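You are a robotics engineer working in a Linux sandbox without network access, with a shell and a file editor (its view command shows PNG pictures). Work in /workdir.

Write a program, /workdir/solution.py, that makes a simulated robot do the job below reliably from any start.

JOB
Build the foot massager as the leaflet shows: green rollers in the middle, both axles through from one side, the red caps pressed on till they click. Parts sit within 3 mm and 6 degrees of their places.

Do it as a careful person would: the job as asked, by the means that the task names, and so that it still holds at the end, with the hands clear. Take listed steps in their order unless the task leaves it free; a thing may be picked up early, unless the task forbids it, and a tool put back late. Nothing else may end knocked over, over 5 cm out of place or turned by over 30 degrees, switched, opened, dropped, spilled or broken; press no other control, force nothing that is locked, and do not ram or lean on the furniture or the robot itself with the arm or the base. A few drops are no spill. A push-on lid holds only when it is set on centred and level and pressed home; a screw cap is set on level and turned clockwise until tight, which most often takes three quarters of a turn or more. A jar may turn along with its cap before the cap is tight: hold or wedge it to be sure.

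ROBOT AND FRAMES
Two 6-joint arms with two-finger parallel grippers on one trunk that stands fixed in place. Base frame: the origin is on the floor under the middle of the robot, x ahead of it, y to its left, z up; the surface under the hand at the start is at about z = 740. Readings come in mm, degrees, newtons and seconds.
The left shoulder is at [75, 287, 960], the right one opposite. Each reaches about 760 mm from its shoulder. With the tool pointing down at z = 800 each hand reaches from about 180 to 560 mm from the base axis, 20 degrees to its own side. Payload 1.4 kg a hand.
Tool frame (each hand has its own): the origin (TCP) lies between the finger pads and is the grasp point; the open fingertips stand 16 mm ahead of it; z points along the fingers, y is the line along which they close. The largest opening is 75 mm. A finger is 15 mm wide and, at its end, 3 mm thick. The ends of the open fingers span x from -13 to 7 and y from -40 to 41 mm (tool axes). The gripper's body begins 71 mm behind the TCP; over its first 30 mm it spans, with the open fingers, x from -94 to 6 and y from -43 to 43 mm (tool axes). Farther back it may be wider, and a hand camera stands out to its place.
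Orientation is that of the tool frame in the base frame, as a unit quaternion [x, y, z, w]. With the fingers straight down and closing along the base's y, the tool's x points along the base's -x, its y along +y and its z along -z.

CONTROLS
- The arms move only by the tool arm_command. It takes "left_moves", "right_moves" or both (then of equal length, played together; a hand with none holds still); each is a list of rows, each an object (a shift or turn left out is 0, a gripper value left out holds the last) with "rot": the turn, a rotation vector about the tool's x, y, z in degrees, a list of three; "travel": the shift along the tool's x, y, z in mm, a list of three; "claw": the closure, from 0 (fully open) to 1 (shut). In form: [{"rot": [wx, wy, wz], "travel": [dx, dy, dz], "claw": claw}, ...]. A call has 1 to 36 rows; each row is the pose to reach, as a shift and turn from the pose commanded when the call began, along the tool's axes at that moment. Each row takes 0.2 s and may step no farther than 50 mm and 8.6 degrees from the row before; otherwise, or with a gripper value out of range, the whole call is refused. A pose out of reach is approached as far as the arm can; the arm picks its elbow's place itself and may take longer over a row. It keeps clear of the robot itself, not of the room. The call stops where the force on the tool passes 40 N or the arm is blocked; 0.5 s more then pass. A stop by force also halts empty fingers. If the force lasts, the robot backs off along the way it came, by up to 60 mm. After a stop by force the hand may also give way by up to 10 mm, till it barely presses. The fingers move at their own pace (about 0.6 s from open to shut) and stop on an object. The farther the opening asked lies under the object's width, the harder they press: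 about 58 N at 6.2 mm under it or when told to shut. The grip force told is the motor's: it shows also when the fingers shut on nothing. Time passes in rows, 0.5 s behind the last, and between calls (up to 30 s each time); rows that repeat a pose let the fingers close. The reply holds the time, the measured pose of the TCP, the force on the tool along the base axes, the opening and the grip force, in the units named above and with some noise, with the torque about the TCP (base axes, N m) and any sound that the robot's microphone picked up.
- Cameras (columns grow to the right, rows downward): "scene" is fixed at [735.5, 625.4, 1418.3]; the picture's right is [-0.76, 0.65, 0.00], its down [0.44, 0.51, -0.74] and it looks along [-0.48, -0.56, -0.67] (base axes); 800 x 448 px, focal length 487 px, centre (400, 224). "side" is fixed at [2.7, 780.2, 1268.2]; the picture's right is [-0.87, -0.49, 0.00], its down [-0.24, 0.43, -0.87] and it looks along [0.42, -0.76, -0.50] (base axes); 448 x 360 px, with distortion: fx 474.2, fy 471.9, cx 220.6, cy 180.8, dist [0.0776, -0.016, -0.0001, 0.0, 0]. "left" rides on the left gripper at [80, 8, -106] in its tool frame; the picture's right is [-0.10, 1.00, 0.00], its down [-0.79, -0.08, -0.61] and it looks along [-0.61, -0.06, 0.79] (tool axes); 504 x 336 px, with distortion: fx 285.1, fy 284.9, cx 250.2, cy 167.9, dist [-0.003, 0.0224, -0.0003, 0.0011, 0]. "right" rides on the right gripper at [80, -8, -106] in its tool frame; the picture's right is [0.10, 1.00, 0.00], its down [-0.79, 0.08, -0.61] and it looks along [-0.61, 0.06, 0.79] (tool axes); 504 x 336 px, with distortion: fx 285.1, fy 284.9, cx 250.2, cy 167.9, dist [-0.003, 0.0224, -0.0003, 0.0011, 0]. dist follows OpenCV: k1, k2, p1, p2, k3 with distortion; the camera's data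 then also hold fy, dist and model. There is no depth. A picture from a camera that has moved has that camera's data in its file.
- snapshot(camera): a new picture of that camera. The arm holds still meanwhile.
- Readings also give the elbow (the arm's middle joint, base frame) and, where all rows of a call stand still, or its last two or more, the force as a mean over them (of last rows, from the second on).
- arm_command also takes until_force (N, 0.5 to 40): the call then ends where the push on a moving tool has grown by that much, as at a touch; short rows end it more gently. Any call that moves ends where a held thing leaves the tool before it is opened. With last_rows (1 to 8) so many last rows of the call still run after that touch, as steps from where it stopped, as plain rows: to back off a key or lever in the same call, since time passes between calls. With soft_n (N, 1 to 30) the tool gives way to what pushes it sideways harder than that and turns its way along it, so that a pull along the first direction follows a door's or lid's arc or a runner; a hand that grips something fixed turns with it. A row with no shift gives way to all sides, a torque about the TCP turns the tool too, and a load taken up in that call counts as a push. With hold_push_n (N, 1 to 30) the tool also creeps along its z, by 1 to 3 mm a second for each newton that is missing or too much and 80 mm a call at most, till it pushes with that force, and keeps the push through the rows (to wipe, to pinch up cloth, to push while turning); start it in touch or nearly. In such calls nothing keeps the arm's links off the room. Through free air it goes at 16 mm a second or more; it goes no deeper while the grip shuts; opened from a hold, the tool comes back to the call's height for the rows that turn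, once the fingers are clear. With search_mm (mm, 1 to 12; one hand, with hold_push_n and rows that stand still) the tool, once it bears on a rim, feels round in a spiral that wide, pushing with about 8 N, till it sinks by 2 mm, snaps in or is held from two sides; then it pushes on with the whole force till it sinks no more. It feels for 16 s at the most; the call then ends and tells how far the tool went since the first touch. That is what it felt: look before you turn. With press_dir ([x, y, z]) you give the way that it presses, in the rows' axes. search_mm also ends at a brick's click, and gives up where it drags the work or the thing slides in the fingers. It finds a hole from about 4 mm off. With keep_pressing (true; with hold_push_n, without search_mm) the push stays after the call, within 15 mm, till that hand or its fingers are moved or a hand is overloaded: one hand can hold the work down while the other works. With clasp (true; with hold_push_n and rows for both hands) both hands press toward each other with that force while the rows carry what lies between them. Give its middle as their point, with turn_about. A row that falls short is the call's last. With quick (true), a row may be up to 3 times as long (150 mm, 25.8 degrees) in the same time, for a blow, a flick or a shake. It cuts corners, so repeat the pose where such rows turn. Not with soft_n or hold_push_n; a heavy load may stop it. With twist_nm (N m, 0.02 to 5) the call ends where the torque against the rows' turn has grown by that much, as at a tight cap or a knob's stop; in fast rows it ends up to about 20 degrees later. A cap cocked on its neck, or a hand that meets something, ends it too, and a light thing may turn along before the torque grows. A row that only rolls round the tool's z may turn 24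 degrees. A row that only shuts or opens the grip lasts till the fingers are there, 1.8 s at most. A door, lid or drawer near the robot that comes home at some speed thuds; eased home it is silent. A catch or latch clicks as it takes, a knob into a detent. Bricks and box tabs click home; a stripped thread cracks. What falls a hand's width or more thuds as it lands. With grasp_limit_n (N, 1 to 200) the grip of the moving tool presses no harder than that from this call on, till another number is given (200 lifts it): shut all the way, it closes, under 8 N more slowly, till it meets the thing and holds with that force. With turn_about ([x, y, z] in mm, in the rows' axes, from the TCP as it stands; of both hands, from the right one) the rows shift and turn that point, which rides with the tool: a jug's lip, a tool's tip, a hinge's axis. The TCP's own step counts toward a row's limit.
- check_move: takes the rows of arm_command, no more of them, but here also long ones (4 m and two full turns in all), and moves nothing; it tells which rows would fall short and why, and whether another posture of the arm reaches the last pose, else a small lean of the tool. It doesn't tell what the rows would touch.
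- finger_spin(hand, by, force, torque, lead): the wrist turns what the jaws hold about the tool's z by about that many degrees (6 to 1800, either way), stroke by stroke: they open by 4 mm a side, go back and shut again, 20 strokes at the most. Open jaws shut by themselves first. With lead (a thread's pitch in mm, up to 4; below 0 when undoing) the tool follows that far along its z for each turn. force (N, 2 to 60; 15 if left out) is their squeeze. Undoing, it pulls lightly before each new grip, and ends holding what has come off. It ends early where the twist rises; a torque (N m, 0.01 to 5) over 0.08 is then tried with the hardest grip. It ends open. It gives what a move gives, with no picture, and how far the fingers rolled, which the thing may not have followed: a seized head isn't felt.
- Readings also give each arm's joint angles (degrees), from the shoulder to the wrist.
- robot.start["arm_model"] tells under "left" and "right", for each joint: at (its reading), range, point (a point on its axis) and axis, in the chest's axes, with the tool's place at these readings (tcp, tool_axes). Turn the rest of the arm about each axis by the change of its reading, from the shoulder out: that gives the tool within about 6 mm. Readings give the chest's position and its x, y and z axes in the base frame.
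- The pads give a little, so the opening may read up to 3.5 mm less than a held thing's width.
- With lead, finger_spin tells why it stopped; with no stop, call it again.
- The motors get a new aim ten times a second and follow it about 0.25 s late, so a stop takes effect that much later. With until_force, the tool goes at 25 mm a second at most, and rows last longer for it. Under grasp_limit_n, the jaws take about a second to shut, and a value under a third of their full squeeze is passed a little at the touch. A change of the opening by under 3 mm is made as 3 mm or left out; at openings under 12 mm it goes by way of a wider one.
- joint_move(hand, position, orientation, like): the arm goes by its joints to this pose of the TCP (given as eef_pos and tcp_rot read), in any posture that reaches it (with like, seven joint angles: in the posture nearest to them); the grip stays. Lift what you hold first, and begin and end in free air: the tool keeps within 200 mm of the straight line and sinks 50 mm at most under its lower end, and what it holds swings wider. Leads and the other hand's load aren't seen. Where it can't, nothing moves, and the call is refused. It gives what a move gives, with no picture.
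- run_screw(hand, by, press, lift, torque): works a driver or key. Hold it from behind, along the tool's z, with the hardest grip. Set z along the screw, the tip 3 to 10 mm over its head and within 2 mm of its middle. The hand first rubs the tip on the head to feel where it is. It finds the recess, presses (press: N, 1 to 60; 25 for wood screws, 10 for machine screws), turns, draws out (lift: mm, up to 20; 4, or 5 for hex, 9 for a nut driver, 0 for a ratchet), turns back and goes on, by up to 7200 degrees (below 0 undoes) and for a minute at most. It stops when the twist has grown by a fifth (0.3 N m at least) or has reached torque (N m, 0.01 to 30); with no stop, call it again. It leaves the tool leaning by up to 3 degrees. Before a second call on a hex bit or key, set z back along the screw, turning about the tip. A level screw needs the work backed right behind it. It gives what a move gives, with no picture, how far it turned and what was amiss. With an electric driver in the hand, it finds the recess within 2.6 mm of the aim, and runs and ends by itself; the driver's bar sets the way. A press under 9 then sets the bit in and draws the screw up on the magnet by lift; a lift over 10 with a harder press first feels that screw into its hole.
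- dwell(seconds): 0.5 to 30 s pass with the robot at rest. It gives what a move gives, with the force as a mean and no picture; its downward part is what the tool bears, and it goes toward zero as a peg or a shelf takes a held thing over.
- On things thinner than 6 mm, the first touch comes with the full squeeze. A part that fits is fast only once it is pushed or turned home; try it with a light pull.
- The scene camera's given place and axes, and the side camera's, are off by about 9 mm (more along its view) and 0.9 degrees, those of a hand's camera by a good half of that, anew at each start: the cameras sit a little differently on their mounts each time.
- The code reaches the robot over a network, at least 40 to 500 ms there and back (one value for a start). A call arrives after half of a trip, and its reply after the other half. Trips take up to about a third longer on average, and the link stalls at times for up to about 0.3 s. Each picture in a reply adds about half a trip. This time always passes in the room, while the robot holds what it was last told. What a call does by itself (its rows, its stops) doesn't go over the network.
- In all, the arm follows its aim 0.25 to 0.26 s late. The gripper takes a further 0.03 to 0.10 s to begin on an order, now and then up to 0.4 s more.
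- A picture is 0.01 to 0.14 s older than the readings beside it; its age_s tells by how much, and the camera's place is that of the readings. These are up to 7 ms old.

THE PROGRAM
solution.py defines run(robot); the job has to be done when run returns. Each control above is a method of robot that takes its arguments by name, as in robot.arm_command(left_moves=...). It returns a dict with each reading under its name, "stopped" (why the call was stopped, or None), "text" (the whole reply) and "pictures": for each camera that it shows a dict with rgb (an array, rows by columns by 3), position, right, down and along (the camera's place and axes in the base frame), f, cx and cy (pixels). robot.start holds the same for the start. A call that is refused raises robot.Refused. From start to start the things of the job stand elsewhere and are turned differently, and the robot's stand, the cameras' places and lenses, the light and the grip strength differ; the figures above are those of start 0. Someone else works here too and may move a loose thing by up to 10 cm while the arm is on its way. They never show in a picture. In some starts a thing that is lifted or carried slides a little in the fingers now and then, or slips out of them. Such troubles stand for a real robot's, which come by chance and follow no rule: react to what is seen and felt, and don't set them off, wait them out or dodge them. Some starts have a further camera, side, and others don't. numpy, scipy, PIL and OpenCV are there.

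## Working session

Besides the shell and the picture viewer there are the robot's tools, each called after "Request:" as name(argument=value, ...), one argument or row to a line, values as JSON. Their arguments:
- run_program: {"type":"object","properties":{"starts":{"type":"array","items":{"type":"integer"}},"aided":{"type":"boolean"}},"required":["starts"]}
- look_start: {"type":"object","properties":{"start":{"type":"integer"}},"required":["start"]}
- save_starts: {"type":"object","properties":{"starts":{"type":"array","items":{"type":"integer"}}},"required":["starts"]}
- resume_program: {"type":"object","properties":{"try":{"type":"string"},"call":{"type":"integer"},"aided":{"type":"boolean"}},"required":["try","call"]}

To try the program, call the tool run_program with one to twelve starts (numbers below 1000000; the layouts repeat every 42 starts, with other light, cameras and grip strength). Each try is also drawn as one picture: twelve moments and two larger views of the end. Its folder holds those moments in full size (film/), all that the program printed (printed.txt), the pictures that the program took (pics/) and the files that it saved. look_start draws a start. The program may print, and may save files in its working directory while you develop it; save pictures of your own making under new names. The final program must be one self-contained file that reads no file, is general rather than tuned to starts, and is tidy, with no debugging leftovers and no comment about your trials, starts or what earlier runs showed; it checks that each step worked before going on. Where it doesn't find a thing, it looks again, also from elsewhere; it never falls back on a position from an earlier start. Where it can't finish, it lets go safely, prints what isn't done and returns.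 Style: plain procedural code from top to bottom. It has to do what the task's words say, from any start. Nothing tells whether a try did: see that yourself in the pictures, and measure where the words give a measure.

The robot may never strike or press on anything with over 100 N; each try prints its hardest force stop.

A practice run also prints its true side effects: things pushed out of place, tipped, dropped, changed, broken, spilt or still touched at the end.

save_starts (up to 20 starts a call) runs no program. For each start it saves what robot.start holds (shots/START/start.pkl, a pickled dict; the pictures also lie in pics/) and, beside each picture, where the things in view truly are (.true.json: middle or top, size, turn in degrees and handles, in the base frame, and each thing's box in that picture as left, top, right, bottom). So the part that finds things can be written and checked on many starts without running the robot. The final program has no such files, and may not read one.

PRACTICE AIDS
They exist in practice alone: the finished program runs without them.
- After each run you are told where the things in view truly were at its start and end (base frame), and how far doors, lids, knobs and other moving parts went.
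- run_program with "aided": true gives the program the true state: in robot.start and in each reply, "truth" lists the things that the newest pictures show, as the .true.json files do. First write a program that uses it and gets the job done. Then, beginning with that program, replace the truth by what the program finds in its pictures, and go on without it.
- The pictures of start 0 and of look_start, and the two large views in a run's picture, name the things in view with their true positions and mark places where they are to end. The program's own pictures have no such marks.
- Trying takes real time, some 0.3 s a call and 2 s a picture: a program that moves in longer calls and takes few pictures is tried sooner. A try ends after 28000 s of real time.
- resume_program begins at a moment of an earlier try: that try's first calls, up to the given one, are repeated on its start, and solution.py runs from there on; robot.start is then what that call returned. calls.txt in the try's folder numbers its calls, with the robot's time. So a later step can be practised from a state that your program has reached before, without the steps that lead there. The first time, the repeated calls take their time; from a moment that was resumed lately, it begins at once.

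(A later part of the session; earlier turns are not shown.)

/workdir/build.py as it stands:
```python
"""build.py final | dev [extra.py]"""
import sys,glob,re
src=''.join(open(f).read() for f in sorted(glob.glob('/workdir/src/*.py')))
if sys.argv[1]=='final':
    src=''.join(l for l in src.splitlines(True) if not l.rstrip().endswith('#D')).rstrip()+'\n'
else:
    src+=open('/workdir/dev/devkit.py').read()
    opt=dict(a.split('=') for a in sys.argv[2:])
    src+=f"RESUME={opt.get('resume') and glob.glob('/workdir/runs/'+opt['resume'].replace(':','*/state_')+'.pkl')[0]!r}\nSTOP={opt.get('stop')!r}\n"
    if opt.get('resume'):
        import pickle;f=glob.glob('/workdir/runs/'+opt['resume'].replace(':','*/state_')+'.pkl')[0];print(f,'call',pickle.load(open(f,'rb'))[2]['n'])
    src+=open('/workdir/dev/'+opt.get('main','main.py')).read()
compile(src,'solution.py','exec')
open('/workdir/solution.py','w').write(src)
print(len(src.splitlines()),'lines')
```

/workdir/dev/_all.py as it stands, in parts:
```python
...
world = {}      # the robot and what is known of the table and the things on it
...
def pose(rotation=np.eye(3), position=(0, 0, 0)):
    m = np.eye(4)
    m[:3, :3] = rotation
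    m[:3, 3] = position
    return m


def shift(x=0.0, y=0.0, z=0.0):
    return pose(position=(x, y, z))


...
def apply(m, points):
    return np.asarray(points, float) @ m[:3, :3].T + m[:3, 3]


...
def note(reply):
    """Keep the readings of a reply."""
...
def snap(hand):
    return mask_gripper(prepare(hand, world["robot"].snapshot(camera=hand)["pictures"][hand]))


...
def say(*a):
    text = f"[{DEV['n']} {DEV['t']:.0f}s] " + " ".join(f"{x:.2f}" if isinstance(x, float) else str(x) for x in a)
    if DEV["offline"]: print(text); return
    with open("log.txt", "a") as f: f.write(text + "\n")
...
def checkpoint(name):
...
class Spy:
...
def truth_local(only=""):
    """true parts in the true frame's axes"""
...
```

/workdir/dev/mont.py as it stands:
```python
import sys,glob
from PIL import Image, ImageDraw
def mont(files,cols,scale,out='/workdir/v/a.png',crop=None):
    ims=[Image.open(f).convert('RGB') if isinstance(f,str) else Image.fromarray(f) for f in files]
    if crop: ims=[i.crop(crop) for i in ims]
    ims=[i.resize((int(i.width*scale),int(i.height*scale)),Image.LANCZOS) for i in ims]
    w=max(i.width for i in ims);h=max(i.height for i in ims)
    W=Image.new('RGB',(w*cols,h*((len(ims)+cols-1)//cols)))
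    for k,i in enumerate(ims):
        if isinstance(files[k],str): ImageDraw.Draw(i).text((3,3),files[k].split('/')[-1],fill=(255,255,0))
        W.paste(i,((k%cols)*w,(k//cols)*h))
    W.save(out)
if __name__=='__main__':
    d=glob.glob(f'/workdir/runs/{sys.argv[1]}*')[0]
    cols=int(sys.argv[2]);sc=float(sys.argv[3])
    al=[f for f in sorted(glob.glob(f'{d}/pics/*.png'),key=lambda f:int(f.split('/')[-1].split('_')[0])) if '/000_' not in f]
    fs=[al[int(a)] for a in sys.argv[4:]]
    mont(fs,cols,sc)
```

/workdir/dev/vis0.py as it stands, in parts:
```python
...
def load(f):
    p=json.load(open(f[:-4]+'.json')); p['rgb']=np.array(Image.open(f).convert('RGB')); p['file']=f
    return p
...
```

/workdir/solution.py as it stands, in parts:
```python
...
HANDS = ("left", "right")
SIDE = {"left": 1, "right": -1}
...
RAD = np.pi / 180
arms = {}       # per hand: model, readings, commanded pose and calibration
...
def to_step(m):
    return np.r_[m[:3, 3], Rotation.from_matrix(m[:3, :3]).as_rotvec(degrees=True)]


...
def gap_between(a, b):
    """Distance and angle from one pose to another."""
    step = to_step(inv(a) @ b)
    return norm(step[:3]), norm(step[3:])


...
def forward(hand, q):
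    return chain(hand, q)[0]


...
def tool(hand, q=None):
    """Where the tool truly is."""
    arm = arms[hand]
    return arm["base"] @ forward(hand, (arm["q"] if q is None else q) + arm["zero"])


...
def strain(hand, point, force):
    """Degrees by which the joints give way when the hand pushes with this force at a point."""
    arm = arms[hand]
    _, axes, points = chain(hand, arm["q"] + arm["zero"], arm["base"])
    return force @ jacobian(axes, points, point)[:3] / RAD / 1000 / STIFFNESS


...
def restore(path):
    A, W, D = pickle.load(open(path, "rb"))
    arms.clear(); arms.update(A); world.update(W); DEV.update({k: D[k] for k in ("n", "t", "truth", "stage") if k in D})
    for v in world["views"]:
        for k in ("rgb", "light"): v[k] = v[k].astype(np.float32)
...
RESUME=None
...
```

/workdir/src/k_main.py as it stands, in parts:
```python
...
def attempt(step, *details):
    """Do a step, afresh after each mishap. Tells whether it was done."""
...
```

```bash
cd /workdir && for s in 2 7 1 30 37; do echo == $s; ./lg 029_start$s | grep -e 'squeeze' -e MISHAP -e TEXT -e 'home' -e 'held up' -e 'thought' | awk '/squeeze/{if($4==8||$4==16){print;p=""}else p=$0; next} {if(p)print p; p=""; print}' | sed -n '/thought/,$p' | cut -c1-175 | head -42; done
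```

```text
== 2
[566 851s] TRUTH frame [336.0, -11.0, 767.0] 254.0 stee[ -3.  -33.1  35. ] stee[-3.3 33.4 35. ] axle[116.9  31.4  68. ]89 thought [116.2  30.6  68.8]
[568 854s]    home axle 29 1.00 1 [-0.8 -0.   0.  -0.   0.  -0. ]
[592 880s] squeeze 8 True [ 3.4 -0.6 -0.6 -0.1  0.4 -0.2] [-10.7  -0.1   2.9   0.4   0.   -0. ] 2.20 [-0.4, 9.8, 0.2] [-4.0, -8.7, 0.2]
[596 884s] squeeze 16 True [ 5.4 -0.7 -1.4 -0.   0.8 -0.2] [-12.9   0.2   3.6   0.3  -0.    0.2] 6.75 [4.3, 14.4, 1.6] [-5.3, -14.4, 1.2]
[597 884s] squeeze 18 True [ 5.9 -0.8 -1.5  0.   0.8 -0.3] [-13.4   0.2   3.6   0.3  -0.1   0. ] 7.68 [5.6, 16.3, 1.9] [-6.7, -14.4, 1.5]
[598 885s] TEXT ['heard: snap']
[598 885s] squeeze 20 True [ 6.4 -0.7 -1.1  0.1  0.7 -0.4] [-14.2   0.4   3.3   0.3  -0.2   0.4] 8.69 [6.4, 18.7, 2.0] [-6.3, -16.6, 2.0]
[599 888s] TEXT ['heard: pop']
[599 888s] MISHAP the cap hasn't clicked 
[611 907s] TRUTH frame [336.0, -12.0, 767.0] 254.0 stee[ -3.  -33.1  35. ] stee[-3.3 33.4 35. ] axle[118.   34.9  64. ]92 thought [116.6  35.2  65.7]
[613 910s]    home axle 27 1.00 1 [-1.2  0.   0.  -0.   0.  -0. ]
[631 929s] squeeze 8 True [ 5.5 -1.9  0.5  0.2 -0.1 -0.5] [-9.6  0.5  4.9  0.4  1.3  0.8] -9.71 [0.9, 6.0, -1.6] [-2.4, -4.3, -1.1]
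[635 933s] squeeze 16 True [ 7.8 -1.8 -1.   0.2  0.5 -0.5] [-12.7   0.9   4.4   0.3  -0.9  -0.4] 7.37 [4.2, 12.4, -0.1] [-4.6, -13.8, 3.5]
[637 935s] squeeze 20 True [ 8.3 -1.7 -1.7  0.3  0.7 -0.5] [-14.    0.7   4.5   0.3  -0.7  -0.3] 9.12 [4.0, 16.3, 0.4] [-5.6, -17.0, 6.1]
[638 936s] TEXT ['heard: snap']
[638 936s] squeeze 22 True [ 8.7 -1.5 -1.7  0.3  0.7 -0.5] [-15.    0.7   4.8   0.4  -0.5  -0.3] 10.22 [5.0, 19.3, 0.8] [-8.0, -19.8, 8.4]
[663 985s] TRUTH frame [336.0, -13.0, 767.0] 254.0 stee[ -2.  -32.8  35. ] stee[-2.1 32.7 35. ] axle[87.5 32.4 35. ] axle[114.9 -37.8  65. ] thought [114.6 -36.8  64.9]
[665 989s]    home axle 27 1.00 1 [-0.5  0.1  0.   0.   0.  -0. ]
[689 1014s] squeeze 8 True [ 4.  -1.5  1.5 -0.  -0.3 -0.3] [-6.7  0.1  3.1  0.4  0.2  0.2] -3.83 [-0.2, 7.5, 0.7] [-4.1, -6.2, -2.2]
[693 1018s] squeeze 16 True [ 6.4 -1.2 -0.1 -0.   0.3 -0.2] [-8.2 -0.   1.  -0.1 -0.7 -0.2] 4.21 [4.2, 12.1, -0.4] [-5.5, -14.1, 0.4]
[695 1020s] squeeze 20 True [ 6.8 -1.4 -0.2 -0.   0.3 -0.2] [-9.2  0.1  1.3 -0.2 -0.8 -0.3] 5.66 [3.7, 16.7, -0.5] [-4.8, -15.4, 0.7]
[696 1021s] TEXT ['heard: snap']
[696 1021s] squeeze 22 True [ 7.1 -1.  -0.2  0.1  0.4 -0.2] [-10.3   0.1   1.7  -0.   -0.7  -0.1] 6.58 [3.9, 17.0, 0.7] [-9.2, -19.8, 0.9]
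[715 1057s] creep held up 0 4 [2.3 2.  3.2]
[852 1232s]    home axle 18 0.95 1 [-0.4  0.   0.   0.   0.  -0. ]
[852 1232s]    home axle 21 0.95 1 [ 0. -0.  0.  0. -0. -0.]
[855 1239s]    home cap 19 1.00 1 [-0.7  0.  -0.   0.  -0.   0. ]
[855 1239s]    home cap 23 1.00 1 [-0.9  0.  -0.   0.  -0.   0. ]
== 7
[547 784s] TRUTH frame [429.0, 32.0, 767.0] -108.0 stee[ -8.2 -33.1  35. ] stee[-5.4 32.9 35. ] axle[115.7  32.3  66. ] thought [115.2  31.5  66.9]
[549 788s]    home axle 41 1.00 1 [-3.5 -0.   0.1  0.  -0.   0. ]
[564 805s] squeeze 8 True [ 6.2 -0.6  1.3  0.1 -0.2 -0.3] [-6.9 -1.3  2.5  0.1 -0.6  0.2] 4.76 [6.0, 6.5, 1.1] [-4.3, -7.9, 0.0]
[568 809s] squeeze 16 True [ 8.9 -1.5  0.9  0.2  0.1 -0.6] [-9.9 -2.1  2.1 -0.2 -1.1 -0.1] 11.18 [7.2, 12.0, 1.0] [-8.5, -15.0, 0.3]
[571 812s] squeeze 22 True [11.1 -1.5  0.5  0.4  0.2 -0.6] [-11.9  -2.4   2.5  -0.1  -1.3  -0. ] 14.86 [9.9, 16.8, 2.1] [-7.8, -19.3, 2.1]
[572 813s] TEXT ['heard: snap']
[572 813s] squeeze 24 True [11.6 -1.9 -0.6  0.5  0.5 -0.7] [-13.   -2.2   2.6  -0.1  -1.1  -0. ] 16.41 [6.5, 19.5, 2.3] [-10.0, -22.5, 1.2]
[598 865s] TRUTH frame [429.0, 32.0, 767.0] -108.0 stee[ -8.2 -33.1  35. ] stee[-2.3 32.9 35. ] axle[87.2 32.5 35. ] axle[116.8 -32.5  67. ]89 thought [115.8 -32.5  66.8]
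[600 868s]    home axle 42 1.00 1 [-6.1 -0.   0.   0.  -0.  -0. ]
[617 887s] squeeze 8 True [ 7.8 -2.5  1.4 -0.2 -0.3 -0.5] [-7.7 -0.9  2.6  0.6 -0.1  0.4] -0.53 [0.0, 5.4, -0.7] [-1.6, -4.0, -3.4]
[621 891s] squeeze 16 True [10.2 -2.1  1.3 -0.  -0.1 -0.6] [-10.3  -1.6   1.9  -0.1  -1.3  -0.2] 11.87 [5.1, 11.4, 2.1] [-5.7, -14.0, 1.5]
[622 892s] squeeze 18 True [10.6 -1.8  1.1  0.1 -0.  -0.5] [-11.2  -1.4   1.4  -0.3  -1.3  -0.2] 13.17 [6.4, 12.9, 3.5] [-7.5, -16.5, 0.7]
[623 893s] TEXT ['heard: snap']
[623 893s] squeeze 20 True [11.2 -2.2  0.9  0.1 -0.  -0.5] [-12.3  -1.2   2.   -0.1  -1.1  -0.1] 14.57 [6.4, 15.7, 2.9] [-8.4, -18.3, 0.9]
[712 1019s]    home axle 18 0.90 1 [-0.7  0.   0.   0.   0.  -0. ]
[712 1019s]    home axle 22 0.92 1 [-0.5  0.   0.   0.  -0.   0. ]
[715 1026s]    home cap 18 1.00 1 [ 0.  -0.1  0.  -0.  -0.   0. ]
[715 1026s]    home cap 23 1.00 1 [-0.2 -0.  -0.   0.  -0.   0. ]
== 1
[499 965s] TRUTH frame [464.0, -61.0, 767.0] 250.0 stee[ -3.8 -33.3  35. ] stee[-5.3 32.1 35. ] axle[117.2  28.8  65. ] thought [116.2  29.3  66. ]
[501 970s]    home axle 42 1.00 1 [-3.3  0.1  0.1  0.  -0.   0. ]
[521 999s] squeeze 8 True [ 4.7 -3.1  0.7 -0.1 -0.1 -0.5] [-11.7  -0.1   4.1   0.4  -0.2   0.2] 3.79 [-1.6, 10.3, 1.0] [-4.8, -5.9, -0.7]
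[525 1005s] squeeze 16 True [ 7.7 -4.4 -0.3 -0.1  0.5 -0.6] [-13.7  -0.2   4.    0.3  -0.6  -0. ] 9.15 [5.9, 17.6, 2.8] [-8.5, -12.0, 1.2]
[528 1009s] squeeze 22 True [ 9.4 -5.1 -1.3 -0.3  0.9 -0.6] [-15.2   0.1   3.9   0.3  -0.8   0.1] 13.01 [3.2, 24.7, 3.5] [-11.3, -19.2, 4.0]
[529 1010s] TEXT ['stopped in row 2 (left hand): the arm was blocked (hand on something outside); the commanded pose is now the measured one']
[529 1010s] squeeze 24 False [ 3.8 -1.5 -8.2 -0.1  2.7 -0. ] [-8.9  0.2  2.3  0.6 -2.7 -0.4] 14.18 [0.7, 0.9, -0.9] [-0.9, -0.9, 0.5]
[530 1013s] MISHAP the cap hasn't clicked 
[542 1036s] TRUTH frame [462.0, -62.0, 767.0] 250.0 stee[ -4.2 -32.4  35. ] stee[-5.6 33.1 35. ] axle[111.7  32.2  63. ]94 thought [110.3  32.2  64.4]
[544 1040s]    home axle 43 1.00 1 [-4.1  0.   0.1 -0.  -0.  -0. ]
[573 1082s] squeeze 8 True [ 6.3 -2.7  1.7  0.  -0.3 -0.5] [-11.    0.3   4.1   0.4   0.1   0.1] 5.76 [-0.5, 10.4, 0.4] [-6.7, -7.2, -0.2]
[577 1088s] squeeze 16 True [ 9.2 -3.8  1.3  0.1  0.1 -0.7] [-13.1   0.1   4.3   0.   -0.5  -0. ] 11.97 [7.6, 16.6, 3.2] [-7.3, -15.1, 2.0]
[580 1092s] squeeze 22 False [10.5 -3.7 -0.6  0.   0.9 -0.5] [-15.2  -0.1   4.3   0.2  -1.   -0.1] 16.05 [10.7, 19.7, 2.1] [-9.6, -20.3, 4.5]
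[581 1094s] MISHAP the cap hasn't clicked 
[584 1099s] creep held up 0 3 [ 3.3 11.2 -0.5]
[585 1102s] TEXT ['stopped in row 8 (right hand): the arm was blocked; the commanded pose is now the measured one']
[595 1123s] TRUTH frame [448.0, -79.0, 767.0] 247.0 stee[ -7.9 -32.7  35. ] stee[-13.1  33.5  35. ] axle[110.9  33.   67. ]88 thought [110.2  33.   67.7]
[597 1127s]    home axle 23 0.55 0 [-2.1  0.1 -0.1 -0.   0.  -0. ]
[617 1158s] creep held up 0 1 [2.2 4.  2.4]
[620 1162s] squeeze 8 True [ 3.  -1.4 -0.3  0.1  0.4 -0.2] [-10.7   2.1   4.7   0.4   0.6  -0.3] -0.15 [6.4, 8.7, 2.3] [-6.6, -7.0, 0.0]
[624 1167s] squeeze 16 True [ 5.6 -1.6 -2.9  0.   1.2 -0.1] [-13.1   1.9   5.4   0.5  -0.2  -0.3] 5.07 [5.7, 17.0, 3.0] [-5.5, -12.8, 2.1]
[627 1171s] squeeze 22 True [ 7.6 -2.3 -4.2 -0.1  1.7 -0. ] [-15.3   1.3   5.8   0.7  -0.6  -0.2] 9.16 [4.4, 23.4, 3.9] [-11.4, -18.3, 3.4]
[628 1172s] TEXT ['stopped in row 1 (left hand): the arm was blocked (hand on something outside); the commanded pose is now the measured one']
[628 1172s] squeeze 24 False [  0.7   2.3 -12.8   0.2   3.8   0.7] [-7.1 -1.7  2.4  0.2 -2.8 -0.6] 10.64 [1.0, 0.5, -0.4] [-0.2, -0.2, 1.0]
[629 1175s] MISHAP the cap hasn't clicked 
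[638 1194s] TRUTH frame [448.0, -80.0, 767.0] 247.0 stee[ -8.8 -33.1  35. ] stee[-15.   32.7  35. ] axle[109.8  35.7  66. ]87 thought [109.7  36.2  65.9]
[640 1199s]    home axle 24 0.56 1 [-5.2  0.1 -0.2 -0.   0.   0. ]
[677 1252s] squeeze 8 True [ 5.  -1.3  1.2  0.3 -0.3 -0.2] [-6.8 -0.3  3.   0.   0.  -0.2] 4.42 [2.2, 8.8, 0.9] [-6.2, -7.1, -0.6]
[681 1257s] squeeze 16 True [ 7.8 -2.8 -0.3 -0.   0.3 -0.3] [-9.  -0.6  3.7  0.2 -0.6 -0.4] 9.36 [2.2, 17.3, 1.2] [-7.0, -13.8, 0.1]
[684 1261s] squeeze 22 False [ 9.1 -3.5 -1.6 -0.2  0.8 -0.3] [-11.2  -0.8   3.1   0.3  -1.2  -0.2] 13.71 [5.4, 21.6, 2.1] [-12.0, -18.9, 0.6]
[685 1264s] MISHAP the cap hasn't clicked 
[688 1268s] creep held up 0 3 [ 4.4 10.6 -0.4]
[697 1285s] MISHAP the frame isn't where it was 
[705 1302s] MISHAP the frame isn't where it was 
[707 1307s] MISHAP there is no free way for the right hand 
[710 1311s] MISHAP the right hand was stopped on its way 
[714 1319s] MISHAP there is no free way for the right hand 
[724 1343s] creep held up 0 5 [11.9  5.4 -0.4]
== 30
[525 868s] TRUTH frame [443.0, -54.0, 767.0] 243.0 stee[ -4.2 -33.6  35. ] stee[-5.2 32.2 35. ] axle[115.6  30.8  65. ] thought [114.3  31.7  66.2]
[527 872s]    home axle 38 1.00 1 [-3.3  0.1  0.1  0.  -0.  -0. ]
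[548 898s] squeeze 8 True [ 8.3 -0.6  0.7  0.1 -0.3 -0.3] [-7.6 -2.1  1.5 -0.3 -1.  -0.1] 5.75 [6.7, 4.8, 0.2] [-7.5, -7.0, -1.2]
[552 903s] squeeze 16 True [11.6 -1.2 -0.9  0.3  0.4 -0.5] [-10.4  -1.9   1.5  -0.5  -1.6  -0.2] 12.07 [9.9, 10.2, -0.2] [-5.7, -12.2, 0.8]
[553 904s] squeeze 18 True [12.1 -1.7 -2.1  0.4  0.8 -0.6] [-11.1  -2.1   1.2  -0.4  -1.7  -0.2] 14.10 [10.9, 11.5, 1.1] [-11.9, -15.8, 0.9]
[554 906s] TEXT ['heard: snap']
[554 906s] squeeze 20 True [13.2 -1.8 -1.6  0.5  0.7 -0.7] [-12.1  -2.4   1.1  -0.3  -1.6  -0. ] 15.26 [11.4, 13.8, 0.6] [-12.0, -18.0, 2.1]
[574 955s] MISHAP the cap part isn't where it was 
[599 1001s] TRUTH frame [442.0, -55.0, 767.0] 243.0 stee[ -3.3 -33.1  35. ] stee[-2.  32.6 35. ] axle[87.9 32.4 35. ] axle[117.9 -35.3  65. ]89 thought [116.  -34.3  65.4]
[601 1004s]    home axle 39 1.00 1 [-2.3  0.2  0.1 -0.  -0.  -0. ]
[620 1028s] squeeze 8 True [ 5.5 -0.5  0.1 -0.2 -0.1  0. ] [-10.6   0.5   3.2   0.1  -0.1  -0.1] 4.30 [3.2, 6.8, 1.3] [-6.3, -7.9, 0.0]
[624 1033s] squeeze 16 True [ 7.8 -0.7 -1.6 -0.   0.6 -0.1] [-12.9   0.4   2.8   0.1  -0.6   0.1] 9.55 [8.3, 12.4, 0.7] [-7.0, -13.0, 0.9]
[627 1037s] squeeze 22 True [10.1 -0.8 -1.8  0.   0.7 -0.3] [-15.    0.2   3.2   0.5  -0.9  -0.1] 13.60 [10.7, 16.6, 1.1] [-11.7, -17.2, 1.4]
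[628 1038s] TEXT ['heard: snap']
[628 1038s] squeeze 24 True [10.9 -0.8 -1.7  0.1  0.7 -0.3] [-16.1   0.3   3.4   0.5  -0.7   0. ] 15.02 [13.1, 17.3, 1.6] [-12.2, -21.0, 4.8]
[701 1159s]    home axle 18 0.95 1 [-0.4  0.1  0.1 -0.   0.  -0. ]
[701 1159s]    home axle 22 0.96 1 [-0.4  0.2  0.1  0.   0.  -0. ]
[704 1167s]    home cap 19 1.00 1 [-0.  -0.1  0.  -0.  -0.   0. ]
[704 1167s]    home cap 22 1.00 1 [-0.2 -0.  -0.  -0.  -0.   0. ]
== 37
[613 966s] TRUTH frame [346.0, 94.0, 767.0] -110.0 stee[ -1.6 -33.6  35. ] stee[-3.4 32.8 35. ] axle[116.2  31.6  65. ] thought [115.1  32.   66.1]
[615 969s]    home axle 39 1.00 1 [-1.6  0.1  0.1  0.  -0.   0. ]
[630 985s] squeeze 8 True [ 4.4 -1.4  1.2 -0.1 -0.2 -0.4] [-5.7  1.7  3.1  0.1  0.1 -0.1] 2.10 [3.8, 7.9, 2.0] [-3.3, -8.6, -1.7]
[633 988s] squeeze 14 True [ 5.6 -1.8  1.  -0.  -0.1 -0.4] [-7.6  3.4  3.2  0.9 -0.6 -0.4] 5.36 [5.4, 11.3, 1.6] [-4.9, -14.5, -0.6]
[634 990s] TEXT ['stopped in row 2 (right hand): the arm was blocked; the commanded pose is now the measured one']
[634 990s] squeeze 16 False [ 3.3 -1.9 -2.1  0.1  0.7 -0.6] [-2.7  0.9 -0.1  0.1 -2.  -0.7] 6.23 [0.0, 1.0, 0.8] [-0.8, -1.6, 0.6]
[635 992s] MISHAP the cap hasn't clicked 
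[646 1011s] TRUTH frame [345.0, 93.0, 767.0] -110.0 stee[ -2.  -32.6  35. ] stee[-2.5 33.1 35. ] axle[112.3  33.4  66. ]89 thought [111.6  33.2  67.3]
[648 1014s]    home axle 27 1.00 1 [-0.1  0.2  0.   0.   0.  -0. ]
[669 1037s] creep held up 1 2 [-2.8 -5.5 -2.6]
[672 1040s] squeeze 8 True [ 1.5 -0.9  1.4 -0.1 -0.2 -0.1] [-1.   1.3  1.3  0.3  0.2 -0. ] -13.52 [2.8, 6.2, 1.4] [-0.7, -6.2, -1.2]
[673 1041s] squeeze 10 True [ 2.6 -0.5  1.5 -0.1 -0.2 -0.1] [-1.2  1.9  2.   0.5 -0.3 -0.2] -12.56 [3.4, 9.7, 1.2] [-3.2, -10.3, -3.1]
[674 1042s] TEXT ['stopped in row 2 (right hand): the arm was blocked; the commanded pose is now the measured one']
[674 1042s] squeeze 12 False [ 1.2 -0.7 -0.4 -0.   0.2 -0.2] [ 7.1 -0.2 -1.6  0.  -2.5 -0.9] -11.28 [-0.2, 0.4, 1.2] [-0.4, -0.8, -1.4]
[675 1045s] MISHAP the cap hasn't clicked 
[685 1063s] TRUTH frame [345.0, 93.0, 767.0] -110.0 stee[ -2.  -32.6  35. ] stee[-2.5 33.1 35. ] axle[113.   31.6  70. ]89 thought [111.9  32.1  70. ]
[687 1066s]    home axle 27 1.00 1 [ 0.1  0.2  0.   0.   0.  -0. ]
[710 1091s] squeeze 8 True [ 2.  -1.6  1.1 -0.1 -0.2 -0.2] [-2.8  1.9  2.5  0.5  0.2 -0. ] -5.60 [3.9, 7.1, 1.0] [-3.4, -7.4, -3.3]
[711 1092s] TEXT ['stopped in row 2 (right hand): the arm was blocked; the commanded pose is now the measured one']
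[711 1092s] squeeze 10 False [ 0.7 -1.  -0.6  0.3  0.2 -0.3] [ 3.8 -0.3 -0.9 -0.2 -1.6 -0.4] -4.85 [0.9, 0.7, 1.2] [-0.1, -0.1, -0.6]
[712 1095s] MISHAP the cap hasn't clicked 
[723 1114s] TRUTH frame [345.0, 93.0, 767.0] -110.0 stee[ -2.  -32.6  35. ] stee[-1.5 33.5 35. ] axle[112.9  34.7  69. ]89 thought [111.7  35.4  69.8]
[725 1117s]    home axle 27 1.00 1 [ 0.1  0.2  0.   0.   0.  -0. ]
[745 1138s] squeeze 8 True [ 5.2 -0.6  1.1  0.3 -0.2 -0.4] [-5.9  1.5  3.6  0.2  0.   0.2] 0.72 [4.3, 7.2, 1.2] [-3.2, -8.4, -2.5]
[747 1140s] squeeze 12 True [ 6.1 -0.9  1.   0.4 -0.2 -0.5] [-6.7  2.1  3.7  0.6 -1.  -0.2] 3.35 [5.6, 10.0, 2.7] [-3.7, -11.2, -0.5]
[748 1142s] TEXT ['stopped in row 2 (right hand): the arm was blocked; the commanded pose is now the measured one']
[748 1142s] squeeze 14 False [ 4.1 -1.  -1.5  0.5  0.5 -0.6] [-1.2  0.2  0.6  0.1 -2.3 -0.5] 4.20 [-0.1, 0.3, 2.2] [-0.6, -0.1, -0.6]
[749 1144s] MISHAP the cap hasn't clicked 
[760 1162s] TRUTH frame [344.0, 89.0, 767.0] -110.0 stee[ -2.9 -33.   35. ] stee[-2.5 33.1 35. ] axle[111.1  30.9  67. ]88 thought [110.8  31.9  66.7]
[762 1166s]    home axle 26 1.00 1 [ 0.3  0.1  0.   0.   0.  -0. ]
[786 1191s] squeeze 8 True [ 4.6 -2.2  0.8 -0.1 -0.1 -0.4] [-5.4  1.5  2.7  0.6 -0.   0.1] 0.23 [3.5, 6.5, 1.1] [-3.9, -8.4, -2.2]
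[788 1193s] squeeze 12 True [ 5.6 -2.3  0.5  0.   0.1 -0.5] [-6.6  2.4  3.8  0.5 -0.5 -0.2] 2.61 [4.2, 10.5, 1.3] [-3.7, -11.3, -1.9]
[789 1195s] TEXT ['stopped in row 2 (right hand): the arm was blocked; the commanded pose is now the measured one']
[789 1195s] squeeze 14 False [ 4.  -2.  -1.8  0.2  0.6 -0.6] [-2.2 -0.1  1.4  0.  -1.7 -0.5] 3.69 [0.2, 1.0, 0.0] [0.2, -0.4, -1.3]
[790 1197s] MISHAP the cap hasn't clicked 
[801 1215s] TRUTH frame [343.0, 87.0, 767.0] -111.0 stee[ -2.3 -33.   35. ] stee[-1.8 32.5 35. ] axle[111.7  35.4  67. ]86 thought [111.9  35.4  66.4]
[803 1218s]    home axle 27 1.00 1 [-0.   0.1  0.   0.   0.  -0. ]
[820 1237s] squeeze 8 True [ 4.3 -2.4  1.1  0.  -0.3 -0.5] [-6.5  1.5  4.3  0.5  0.6  0.1] -1.70 [4.7, 6.4, 1.4] [-2.4, -8.9, -3.1]
[821 1238s] squeeze 10 True [ 5.1 -2.3  1.2  0.1 -0.2 -0.6] [-6.8  1.5  4.2  0.6  0.2  0.1] 1.76 [4.6, 9.9, 2.2] [-3.9, -8.8, -3.0]
[822 1240s] TEXT ['stopped in row 2 (right hand): the arm was blocked; the commanded pose is now the measured one']
[822 1240s] squeeze 12 False [ 2.9 -2.  -1.8  0.1  0.6 -0.6] [-2.9  0.4  1.6  0.1 -1.4 -0.2] 2.89 [0.2, 1.5, 0.9] [-0.9, -1.1, -0.8]
[823 1242s] MISHAP the cap hasn't clicked 
```

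```bash
cd /workdir && sed -i 's#runs/\$1\*/ | tail -1#runs/$1*/ | head -1#' lg && d=runs/029_start37; awk '/^--- 63[234]$/{p=1} /^--- 635$/{p=0} p' $d/texts.txt | grep -v chest | cut -c1-200; sed -n '630,636p' $d/calls.txt | cut -c1-300; python3 - <<'EOF'
import pickle
s=pickle.load(open('/workdir/shots/37/start.pkl','rb'))
print(s['arm_model']['right']['range'], s['arm_model']['left']['range'])
EOF
d=runs/029_start14; awk '/^--- 52[89]$/{p=1} /^--- 530$/{p=0} p' $d/texts.txt | grep -v chest | cut -c1-200; ls runs/029_start14 | grep -v -e '^o[0-9]' -e '^d[0-9]'
```

```text
--- 632
t: 987.4
left_eef_pos: [402.6, 167.0, 779.2]
left_tcp_rot: [0.766, 0.574, -0.249, 0.149]
left_force: [5.4, 10.5, 3.0]
left_wrist_torque: [-0.25, 0.06, -0.16]
left_finger_gap: 20.9
left_finger_force: 50.8
left_joint angles: [12.7, 38.3, 0.0, 102.5, 45.5, 56.8, -95.5]
left_elbow: [239.0, 259.2, 1166.9]
right_eef_pos: [336.2, 12.5, 804.6]
right_tcp_rot: [-0.526, 0.783, 0.182, 0.278]
right_force: [-5.3, -11.7, -0.7]
right_wrist_torque: [0.0, -0.08, 0.02]
right_finger_gap: 20.9
right_finger_force: 51.3
right_joint angles: [45.0, 24.5, 0.0, 124.5, -5.7, 76.3, -18.3]
right_elbow: [152.1, -207.8, 1200.1]
left joints allow a turn about the tool's z of: [20.0, -220.0]
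right joints allow a turn about the tool's z of: [140.0, -100.0]
--- 633
t: 988.4
left_eef_pos: [402.2, 166.7, 779.3]
left_tcp_rot: [0.766, 0.574, -0.249, 0.149]
left_force: [5.4, 11.3, 1.6]
left_wrist_torque: [-0.26, 0.07, -0.11]
left_finger_gap: 20.9
left_finger_force: 50.7
left_joint angles: [12.8, 38.3, 0.0, 102.5, 45.6, 56.8, -95.5]
left_elbow: [239.0, 259.2, 1166.9]
right_eef_pos: [336.6, 12.9, 804.8]
right_tcp_rot: [-0.526, 0.783, 0.182, 0.279]
right_force: [-4.9, -14.5, -0.6]
right_wrist_torque: [-0.03, -0.09, 0.0]
right_finger_gap: 20.9
right_finger_force: 51.1
right_joint angles: [45.0, 24.5, 0.0, 124.5, -5.8, 76.4, -18.3]
right_elbow: [152.1, -207.8, 1200.1]
left joints allow a turn about the tool's z of: [20.0, -220.0]
right joints allow a turn about the tool's z of: [140.0, -100.0]
--- 634
t: 989.9
left_eef_pos: [403.7, 169.6, 778.8]
left_tcp_rot: [0.768, 0.574, -0.243, 0.146]
left_force: [0.0, 1.0, 0.8]
left_wrist_torque: [-0.1, 0.03, -0.07]
left_finger_gap: 20.9
left_finger_force: 51.0
left_joint angles: [12.6, 38.3, 0.0, 102.4, 45.4, 57.6, -95.6]
left_elbow: [239.0, 260.0, 1167.1]
right_eef_pos: [333.1, 9.4, 801.2]
right_tcp_rot: [-0.524, 0.788, 0.18, 0.268]
right_force: [-0.8, -1.6, 0.6]
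right_wrist_torque: [-0.01, 0.01, -0.02]
right_finger_gap: 20.9
right_finger_force: 50.7
right_joint angles: [45.0, 24.7, 0.0, 124.3, -4.4, 76.4, -18.0]
right_elbow: [152.1, -207.8, 1200.1]
left joints allow a turn about the tool's z of: [20.0, -220.0]
right joints allow a turn about the tool's z of: [140.0, -100.0]
stops so far: 1
stopped in row 2 (right hand): the arm was blocked; the commanded pose is now the measured one
630 985.4 s arm_command
631 986.4 s arm_command
632 987.4 s arm_command
633 988.4 s arm_command
634 989.9 s arm_command
635 992.3 s arm_command
636 993.3 s arm_command
[[-148.0, 173.0], [-88.0, 118.0], [0.0, 0.0], [2.0, 175.0], [-88.0, 88.0], [2.0, 178.0], [-118.0, 118.0]] [[-148.0, 173.0], [-88.0, 118.0], [0.0, 0.0], [2.0, 175.0], [-88.0, 88.0], [2.0, 178.0], [-118.0, 118.0]]
--- 528
t: 1008.9
left_eef_pos: [520.7, 10.2, 778.5]
left_tcp_rot: [0.795, 0.517, -0.188, 0.255]
left_force: [3.2, 24.7, 3.5]
left_wrist_torque: [-0.71, 0.21, -0.76]
left_finger_gap: 21.1
left_finger_force: 53.8
left_joint angles: [26.3, 58.5, 0.0, 66.4, 38.8, 56.3, -82.6]
left_elbow: [280.0, 191.0, 1098.0]
right_eef_pos: [464.2, -153.9, 789.5]
right_tcp_rot: [-0.56, 0.775, 0.173, 0.237]
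right_force: [-11.3, -19.2, 4.0]
right_wrist_torque: [0.06, -0.01, 0.29]
right_finger_gap: 20.9
right_finger_force: 53.8
right_joint angles: [13.4, 35.4, 0.0, 105.8, 19.4, 61.3, -53.4]
right_elbow: [228.0, -260.2, 1175.0]
left joints allow a turn about the tool's z of: [30.0, -200.0]
right joints allow a turn about the tool's z of: [170.0, -60.0]
--- 529
t: 1010.1
left_eef_pos: [525.1, 16.5, 777.4]
left_tcp_rot: [0.796, 0.523, -0.174, 0.249]
left_force: [0.7, 0.9, -0.9]
left_wrist_torque: [0.06, -0.02, 0.01]
left_finger_gap: 21.1
left_finger_force: 54.0
left_joint angles: [26.0, 58.6, 0.0, 66.1, 39.0, 58.2, -82.7]
left_elbow: [280.0, 192.1, 1098.1]
right_eef_pos: [462.2, -159.4, 788.1]
right_tcp_rot: [-0.561, 0.779, 0.163, 0.226]
right_force: [-0.9, -0.9, 0.5]
right_wrist_torque: [-0.15, 0.05, -0.03]
right_finger_gap: 20.9
right_finger_force: 53.9
right_joint angles: [13.4, 35.3, 0.0, 105.8, 20.4, 63.1, -53.6]
right_elbow: [228.0, -260.2, 1175.0]
left joints allow a turn about the tool's z of: [30.0, -210.0]
right joints allow a turn about the tool's z of: [180.0, -60.0]
stops so far: 1
stopped in row 2 (left hand): the arm was blocked (hand on something outside); the commanded pose is now the measured one
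calls.txt
film
film.png
log.txt
pics
printed.txt
solution.py
state_mishap286.pkl
state_mishap530.pkl
state_mishap581.pkl
state_mishap629.pkl
state_mishap685.pkl
state_mishap697.pkl
state_mishap705.pkl
state_mishap707.pkl
state_mishap710.pkl
state_mishap714.pkl
state_placed.pkl
state_row-1.pkl
state_row1.pkl
state_studied.pkl
texts.txt
```

View /workdir/runs/029_start37/film.png

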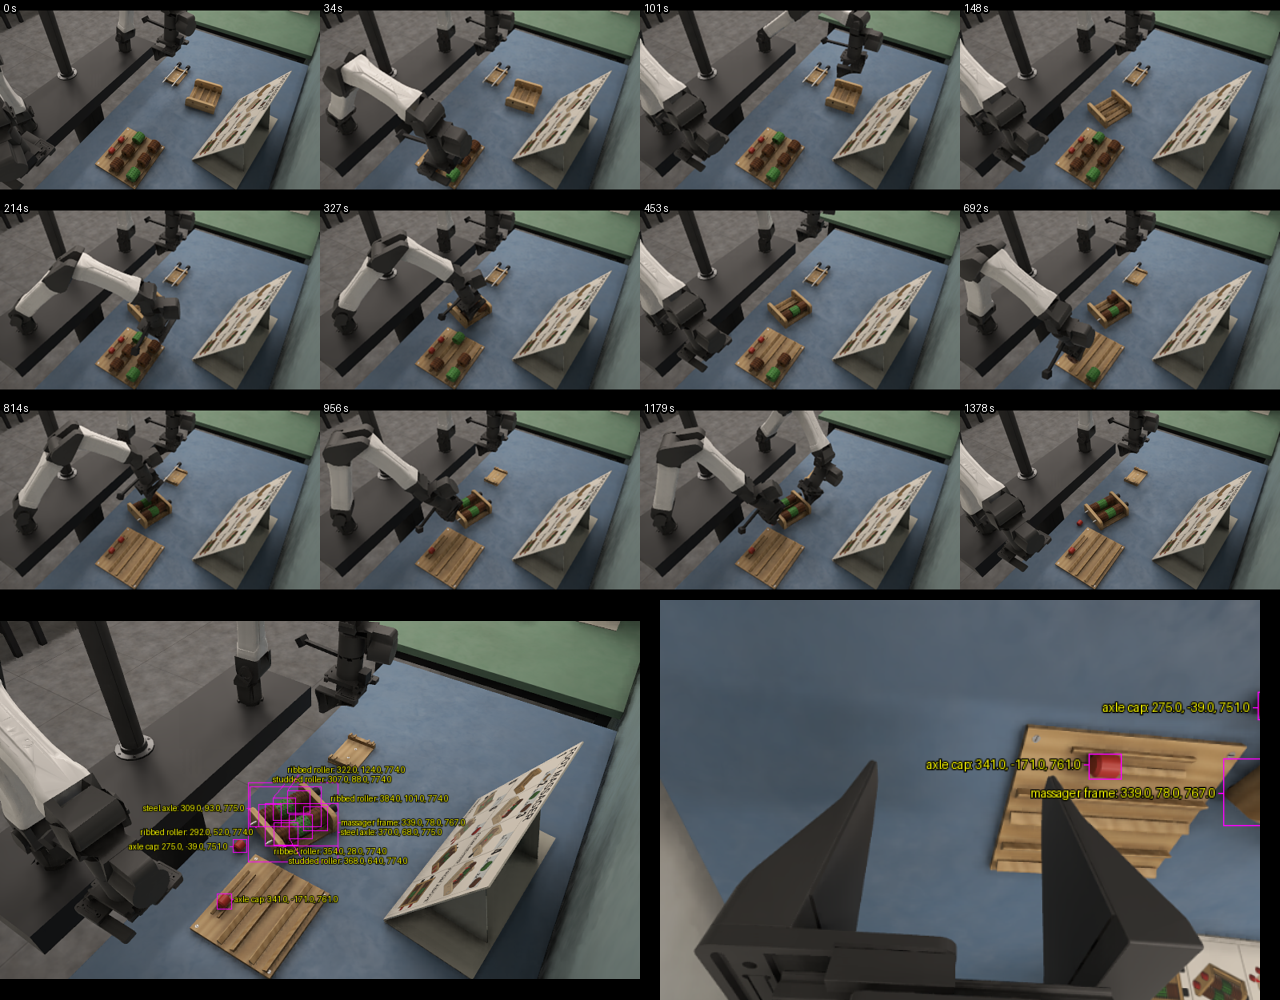

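```bash
cd /workdir && grep -l -e hold_push -e clasp dev/*.py runs/*/solution.py | head; grep -h -B12 'was blocked' runs/0{19,20,21,22,23,24,25,26}*/texts.txt | grep -e blocked | sort | uniq -c; grep -l 'was blocked' runs/*/log.txt; cat dev/lib.py; cat > /tmp/t1.py <<'EOF'
import sys; sys.path.insert(0,'/workdir/dev')
from lib import *
def lead(run,state,qs,force,yaw):
    restore(f'/workdir/runs/{run}/state_{state}.pkl')
    way=np.array([np.cos(yaw*RAD),np.sin(yaw*RAD),0])
    for hand in HANDS:
        arms[hand]['q']=np.array(qs[hand],float)
        p=tool(hand)[:3,3]
        s=strain(hand,p+[0,0,-8],SIDE[hand]*force*way)
        print(run,hand,force,'strain',s,'tcp lead',to_step(inv(forward(hand,arms[hand]['q']))@forward(hand,arms[hand]['q']+s)),gap_between(forward(hand,arms[hand]['q']),forward(hand,arms[hand]['q']+s)))
lead('029_start37','row-1',dict(left=[12.8,38.3,102.5,45.6,56.8,-95.5],right=[45,24.5,124.5,-5.8,76.4,-18.3]),16,-110)
lead('029_start14','row-1',dict(left=[26.3,58.5,66.4,38.8,56.3,-82.6],right=[13.4,35.4,105.8,19.4,61.3,-53.4]),24,-110)
EOF
python3 /tmp/t1.py
```

```text
      1 stopped in row 2 (left hand): the arm was blocked (hand on something outside); the commanded pose is now the measured one
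runs/023_start0/log.txt
runs/029_start14/log.txt
runs/029_start37/log.txt
"""offline access to the solution's pieces"""
import glob,pickle,os,json,time
_src=''.join(open(f).read() for f in sorted(glob.glob('/workdir/src/*.py')))+open('/workdir/dev/devkit.py').read()
open('/workdir/dev/_all.py','w').write(_src)
exec(compile(_src,'/workdir/dev/_all.py','exec'))
DEV['offline']=True
np.set_printoptions(precision=2,suppress=True,linewidth=200)
from mont import mont
def begin_offline(st):
    arms.clear();world.clear();world.update(sightings=[],stands=[],views=[])
    for h in HANDS: set_up_arm(h,st)
    note(st)
    return {h:sight_fingers(prepare(h,st['pictures'][h])) for h in HANDS}
def crop(view,im,pt,r,k):
    u,v=(pixels(view,np.array(pt))*k).astype(int);im=np.pad(im,((r*k*2,)*2,(r*k*2,)*2,(0,0)));u=np.clip(u,-r*k,504*k)+2*r*k;v=np.clip(v,-r*k,336*k)+2*r*k
    return np.ascontiguousarray(im[v-r*k:v+r*k,u-r*k:u+r*k])
def load_pic(f,gap=75):
    p=json.load(open(f[:-4]+'.json'));p['rgb']=np.array(Image.open(f).convert('RGB'));h='left' if 'left' in f.split('/')[-1] else 'right'
    arms[h]['gap']=gap;C=given_camera(p)@inv(arms[h]['mount']);arms[h]['q']=joints_for(h,arms[h]['base']@C)+arms[h]['zero']
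    return mask_gripper(prepare(h,p))
029_start37 left 16 strain [ 4.54  0.26  0.6   1.57 -8.93 -0.04] tcp lead [-48.4  -13.27  23.85   3.86  -8.73   2.12] (np.float64(55.565780989699405), np.float64(9.776117781860702))
029_start37 right 16 strain [  1.87  -2.11  -4.83 -11.26  -3.45   0.04] tcp lead [-104.15   -4.04   -9.5     0.88  -17.84   -6.03] (np.float64(104.65643529304825), np.float64(18.856802261665525))
029_start14 left 24 strain [ 10.07  -0.54  -0.8   -2.29 -13.44   0.08] tcp lead [-124.64  -23.12   46.46    5.57  -15.95    9.59] (np.float64(135.015477377344), np.float64(19.42313749174263))
029_start14 right 24 strain [  6.18  -1.93  -4.17 -10.57 -10.72   0.02] tcp lead [-115.94   -2.81    3.71    0.56  -17.26  -13.89] (np.float64(116.03548732438053), np.float64(22.160874858676767))
```

```bash
cd /workdir && cat > dev/x1.py <<'EOF'


class Halt(Exception): pass
def squeeze(point, way, distance):
    world["sq"] = (point, way, distance); checkpoint("presq"); raise Halt()
def run(robot):
    robot = Spy(robot)
    world.update(robot=robot)
    restore(RESUME); note(robot.start)
    try:
        attempt(press_cap, 1)
    except Halt: pass
EOF
python3 build.py dev resume=029_start37:row-1 main=x1.py
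```

```text
/workdir/runs/029_start37/state_row-1.pkl call 579
2081 lines
```

Request:
resume_program(
  try="029_start37",
  call=579,
  aided=true,
)

```text
start 37: the program ran to its end; ended at 984 s after 50 calls; force stops 0; side effects: fr axle1 is still touched; fr cap0 is still touched; picture: runs/030_start37/film.png
truly, at the start (base frame, mm): massager frame middle [524.0, 300.0, 767.0], turned -82.0 degrees; ribbed roller middle [476.0, -70.0, 772.0], turned 65.0 degrees; studded roller middle [476.0, -210.0, 772.0], turned -96.0 degrees; ribbed roller middle [401.0, -140.0, 772.0], turned -145.0 degrees; ribbed roller middle [401.0, -210.0, 772.0], turned -158.0 degrees; studded roller middle [401.0, -70.0, 772.0], turned -12.0 degrees; ribbed roller middle [476.0, -140.0, 772.0], turned -96.0 degrees; steel axle middle [304.0, 371.0, 760.0], turned 0.0 degrees; steel axle middle [358.0, 371.0, 760.0], turned 0.0 degrees; axle cap middle [341.0, -111.0, 761.0], turned 90.0 degrees; axle cap middle [341.0, -171.0, 761.0], turned 90.0 degrees; leaflet middle [744.0, 168.0, 873.0], turned -96.0 degrees
truly, at the end (base frame, mm): massager frame middle [346.0, 94.0, 767.0], turned -110.0 degrees; ribbed roller middle [389.0, 116.0, 774.0], turned -20.0 degrees; studded roller middle [313.0, 102.0, 774.0], turned -20.0 degrees; ribbed roller middle [362.0, 43.0, 774.0], turned -20.0 degrees; ribbed roller middle [300.0, 65.0, 774.0], turned -20.0 degrees; studded roller middle [375.0, 80.0, 774.0], turned -20.0 degrees; ribbed roller middle [326.0, 139.0, 774.0], turned -20.0 degrees; steel axle middle [315.0, 107.0, 775.0], turned -20.0 degrees; steel axle middle [378.0, 86.0, 775.0], turned -20.0 degrees; axle cap middle [343.0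, -7.0, 775.0], turned 176.0 degrees; axle cap middle [341.0, -171.0, 761.0], turned 90.0 degrees; leaflet middle [744.0, 168.0, 873.0], turned -96.0 degrees
Mishap: the cap part isn't where it was
```

```bash
cd /workdir && ./lg 030 | tail -12 && cat > dev/x2.py <<'EOF'


def report(tag, r, poses, point):
    F = world["frame"]
    dev = [to_step(inv(F) @ tool(h) @ inv(poses[h]) @ shift(*point) @ pose(F[:3, :3])) - np.r_[apply(inv(F), point), 0, 0, 0] for h in HANDS]
    say(tag, *dev, r["left_force"], r["right_force"], r["stopped"])
    snap("right"); say("      ", truth_local("axle"))
def run(robot):
    robot = Spy(robot)
    world.update(robot=robot)
    restore(RESUME); note(robot.start)
    point, way, distance = world["sq"]
    poses = {hand: tool(hand) for hand in HANDS}
    report("before", robot.start, poses, point)
    for f in (8, 16, 24, 30, 30):
        try:
            r = note(robot.arm_command(left_moves=[{}] * 20, right_moves=[{}] * 20, hold_push_n=f, clasp=True))
        except robot.Refused as e:
            say("refused", e); break
        report(f"clasp {f}", r, poses, point)
EOF
python3 build.py dev resume=030_start37:presq main=x2.py
```

```text
[610 956s] frame seen right 121 0.92 [1.5 0.4 1.4 0.  0.  0.2]
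[610 956s]    look left 0 12 15 1
[612 961s]    look left 0 12 0 1
[614 966s] frame seen left 85 0.77 [-1.1 -0.1  0.6  0.1  0.1 -0. ]
[614 966s] frame seen left 107 0.84 [-0.5 -1.1 -0.4  0.1 -0.3 -0.2]
[614 966s] held seen 0 2 30 0.88 2 [ 0.6 -0.9  0.1 -0.  -1.   0.1]
[614 966s] TRUTH frame [346.0, 94.0, 767.0] -110.0 stee[ -1.6 -33.6  35. ] stee[-3.4 32.8 35. ] axle[115.8  32.6  66. ] thought [114.6  32.4  67.2]
[616 969s] frame seen left 134 0.96 [-1.  -1.2  0.1  0.1 -0.2  0.3]
[616 969s]    home axle 40 1.00 1 [-1.5  0.1  0.1  0.  -0.   0. ]
[621 975s] shut left 20.90
[625 980s]    settle right [2.2 1.8 0.8 0.6]
[627 982s]    settle right [4.7 1.9]
/workdir/runs/030_start37/state_presq.pkl call 629
2089 lines
```

Request:
resume_program(
  try="030_start37",
  call=629,
  aided=true,
)

```text
start 37: the program ran to its end; ended at 1005 s after 11 calls; force stops 1, the hardest at 40 N; side effects: fr axle1 is still touched; fr cap0 is still touched; fr frame is still touched; picture: runs/031_start37/film.png
truly, at the start (base frame, mm): massager frame middle [524.0, 300.0, 767.0], turned -82.0 degrees; ribbed roller middle [476.0, -70.0, 772.0], turned 65.0 degrees; studded roller middle [476.0, -210.0, 772.0], turned -96.0 degrees; ribbed roller middle [401.0, -140.0, 772.0], turned -145.0 degrees; ribbed roller middle [401.0, -210.0, 772.0], turned -158.0 degrees; studded roller middle [401.0, -70.0, 772.0], turned -12.0 degrees; ribbed roller middle [476.0, -140.0, 772.0], turned -96.0 degrees; steel axle middle [304.0, 371.0, 760.0], turned 0.0 degrees; steel axle middle [358.0, 371.0, 760.0], turned 0.0 degrees; axle cap middle [341.0, -111.0, 761.0], turned 90.0 degrees; axle cap middle [341.0, -171.0, 761.0], turned 90.0 degrees; leaflet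 middle [744.0, 168.0, 873.0], turned -96.0 degrees
truly, at the end (base frame, mm): massager frame middle [344.0, 93.0, 767.0], turned -109.0 degrees; ribbed roller middle [388.0, 122.0, 775.0], turned -18.0 degrees; studded roller middle [312.0, 101.0, 774.0], turned -19.0 degrees; ribbed roller middle [364.0, 47.0, 775.0], turned -18.0 degrees; ribbed roller middle [300.0, 64.0, 774.0], turned -19.0 degrees; studded roller middle [376.0, 84.0, 775.0], turned -18.0 degrees; ribbed roller middle [325.0, 137.0, 774.0], turned -19.0 degrees; steel axle middle [314.0, 106.0, 775.0], turned -19.0 degrees; steel axle middle [379.0, 94.0, 776.0], turned -18.0 degrees; axle cap middle [342.0, -16.0, 781.0], turned -138.0 degrees; axle cap middle [341.0, -171.0, 761.0], turned 90.0 degrees; leaflet middle [744.0, 168.0, 873.0], turned -96.0 degrees
```

```bash
cd /workdir && cat runs/031*/log.txt | cut -c1-260
```

```text
[629 984s] before [ 0.  0.  0. -0. -0. -0.] [-0.  0.  0.  0. -0.  0.] [-1.4, 0.7, 0.7] [-1.8, -1.9, 0.3] None
[630 984s]        frame [346.0, 94.0, 767.0] -110.0 stee[ -1.6 -33.6  35. ] stee[-3.4 32.8 35. ] axle[95.9 31.7 35. ]89
[631 988s] clasp 8 [ 1.4  1.1 -8.9  0.4  2.9  0.2] [-2.2  0.8 -0.9 -1.2 -4.1 -1.4] [4.5, 7.2, 4.3] [-5.2, -10.0, 10.2] None
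[632 988s]        frame [346.0, 94.0, 767.0] -110.0 stee[ -1.6 -33.6  35. ] stee[-3.4 32.8 35. ] axle[94.7 32.3 36. ]85
[633 993s] clasp 16 [ -0.2   3.9 -27.5   0.6   9.    1. ] [-6.7  1.3 -4.9 -2.3 -9.8 -2.6] [6.5, 15.1, 5.0] [-7.9, -17.7, 18.3] None
[634 993s]        frame [346.0, 94.0, 767.0] -110.0 stee[ -1.6 -33.6  35. ] stee[-5.3 32.1 36. ] axle[91.5 32.2 34. ]94
[635 998s] clasp 24 [ -5.3   7.5 -48.3   1.   16.3   1.9] [ -3.1   2.8  -8.2  -3.5 -17.3  -3.1] [10.0, 22.4, 4.3] [-6.9, -20.7, 23.8] None
[636 998s]        frame [346.0, 94.0, 767.0] -110.0 stee[ -1.6 -33.6  35. ] stee[-8.5 32.  36. ]91 axle[96.5 33.  32. ]86
[637 1000s] TEXT ['stopped in row 8 (right hand): the force on the tool passed its limit at 40 N (the readings are from after the stop); the commanded pose is now the measured one']
[637 1000s] clasp 30 [-15.    3.9 -53.9   1.1  17.5   1.1] [ 17.7  -1.1  -8.5  -5.3 -27.7  -3.1] [0.6, 0.8, -0.3] [1.4, 1.0, 0.1] stopped in row 8 (right hand): the force on the tool passed its limit at 40 N (the readings are from after the stop); the commande
[638 1000s]        frame [346.0, 94.0, 767.0] -110.0 stee[ -1.6 -33.6  35. ] stee[-12.9  32.5  36. ] axle[107.   33.6  29. ]77
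[639 1005s] TEXT ['the right forearm leant on something, up to 27 N']
[639 1005s] clasp 30 [-17.7  12.4 -72.   -0.   24.3   4.7] [  6.9   2.8   0.1  -6.9 -40.6  -4.4] [6.3, 18.6, 2.9] [-9.8, -19.6, 5.5] None
[640 1005s]        frame [344.0, 93.0, 767.0] -109.0 stee[ -2.5 -32.6  35. ] stee[-12.3  32.8  36. ] axle[103.7  33.6  41. ]62
```

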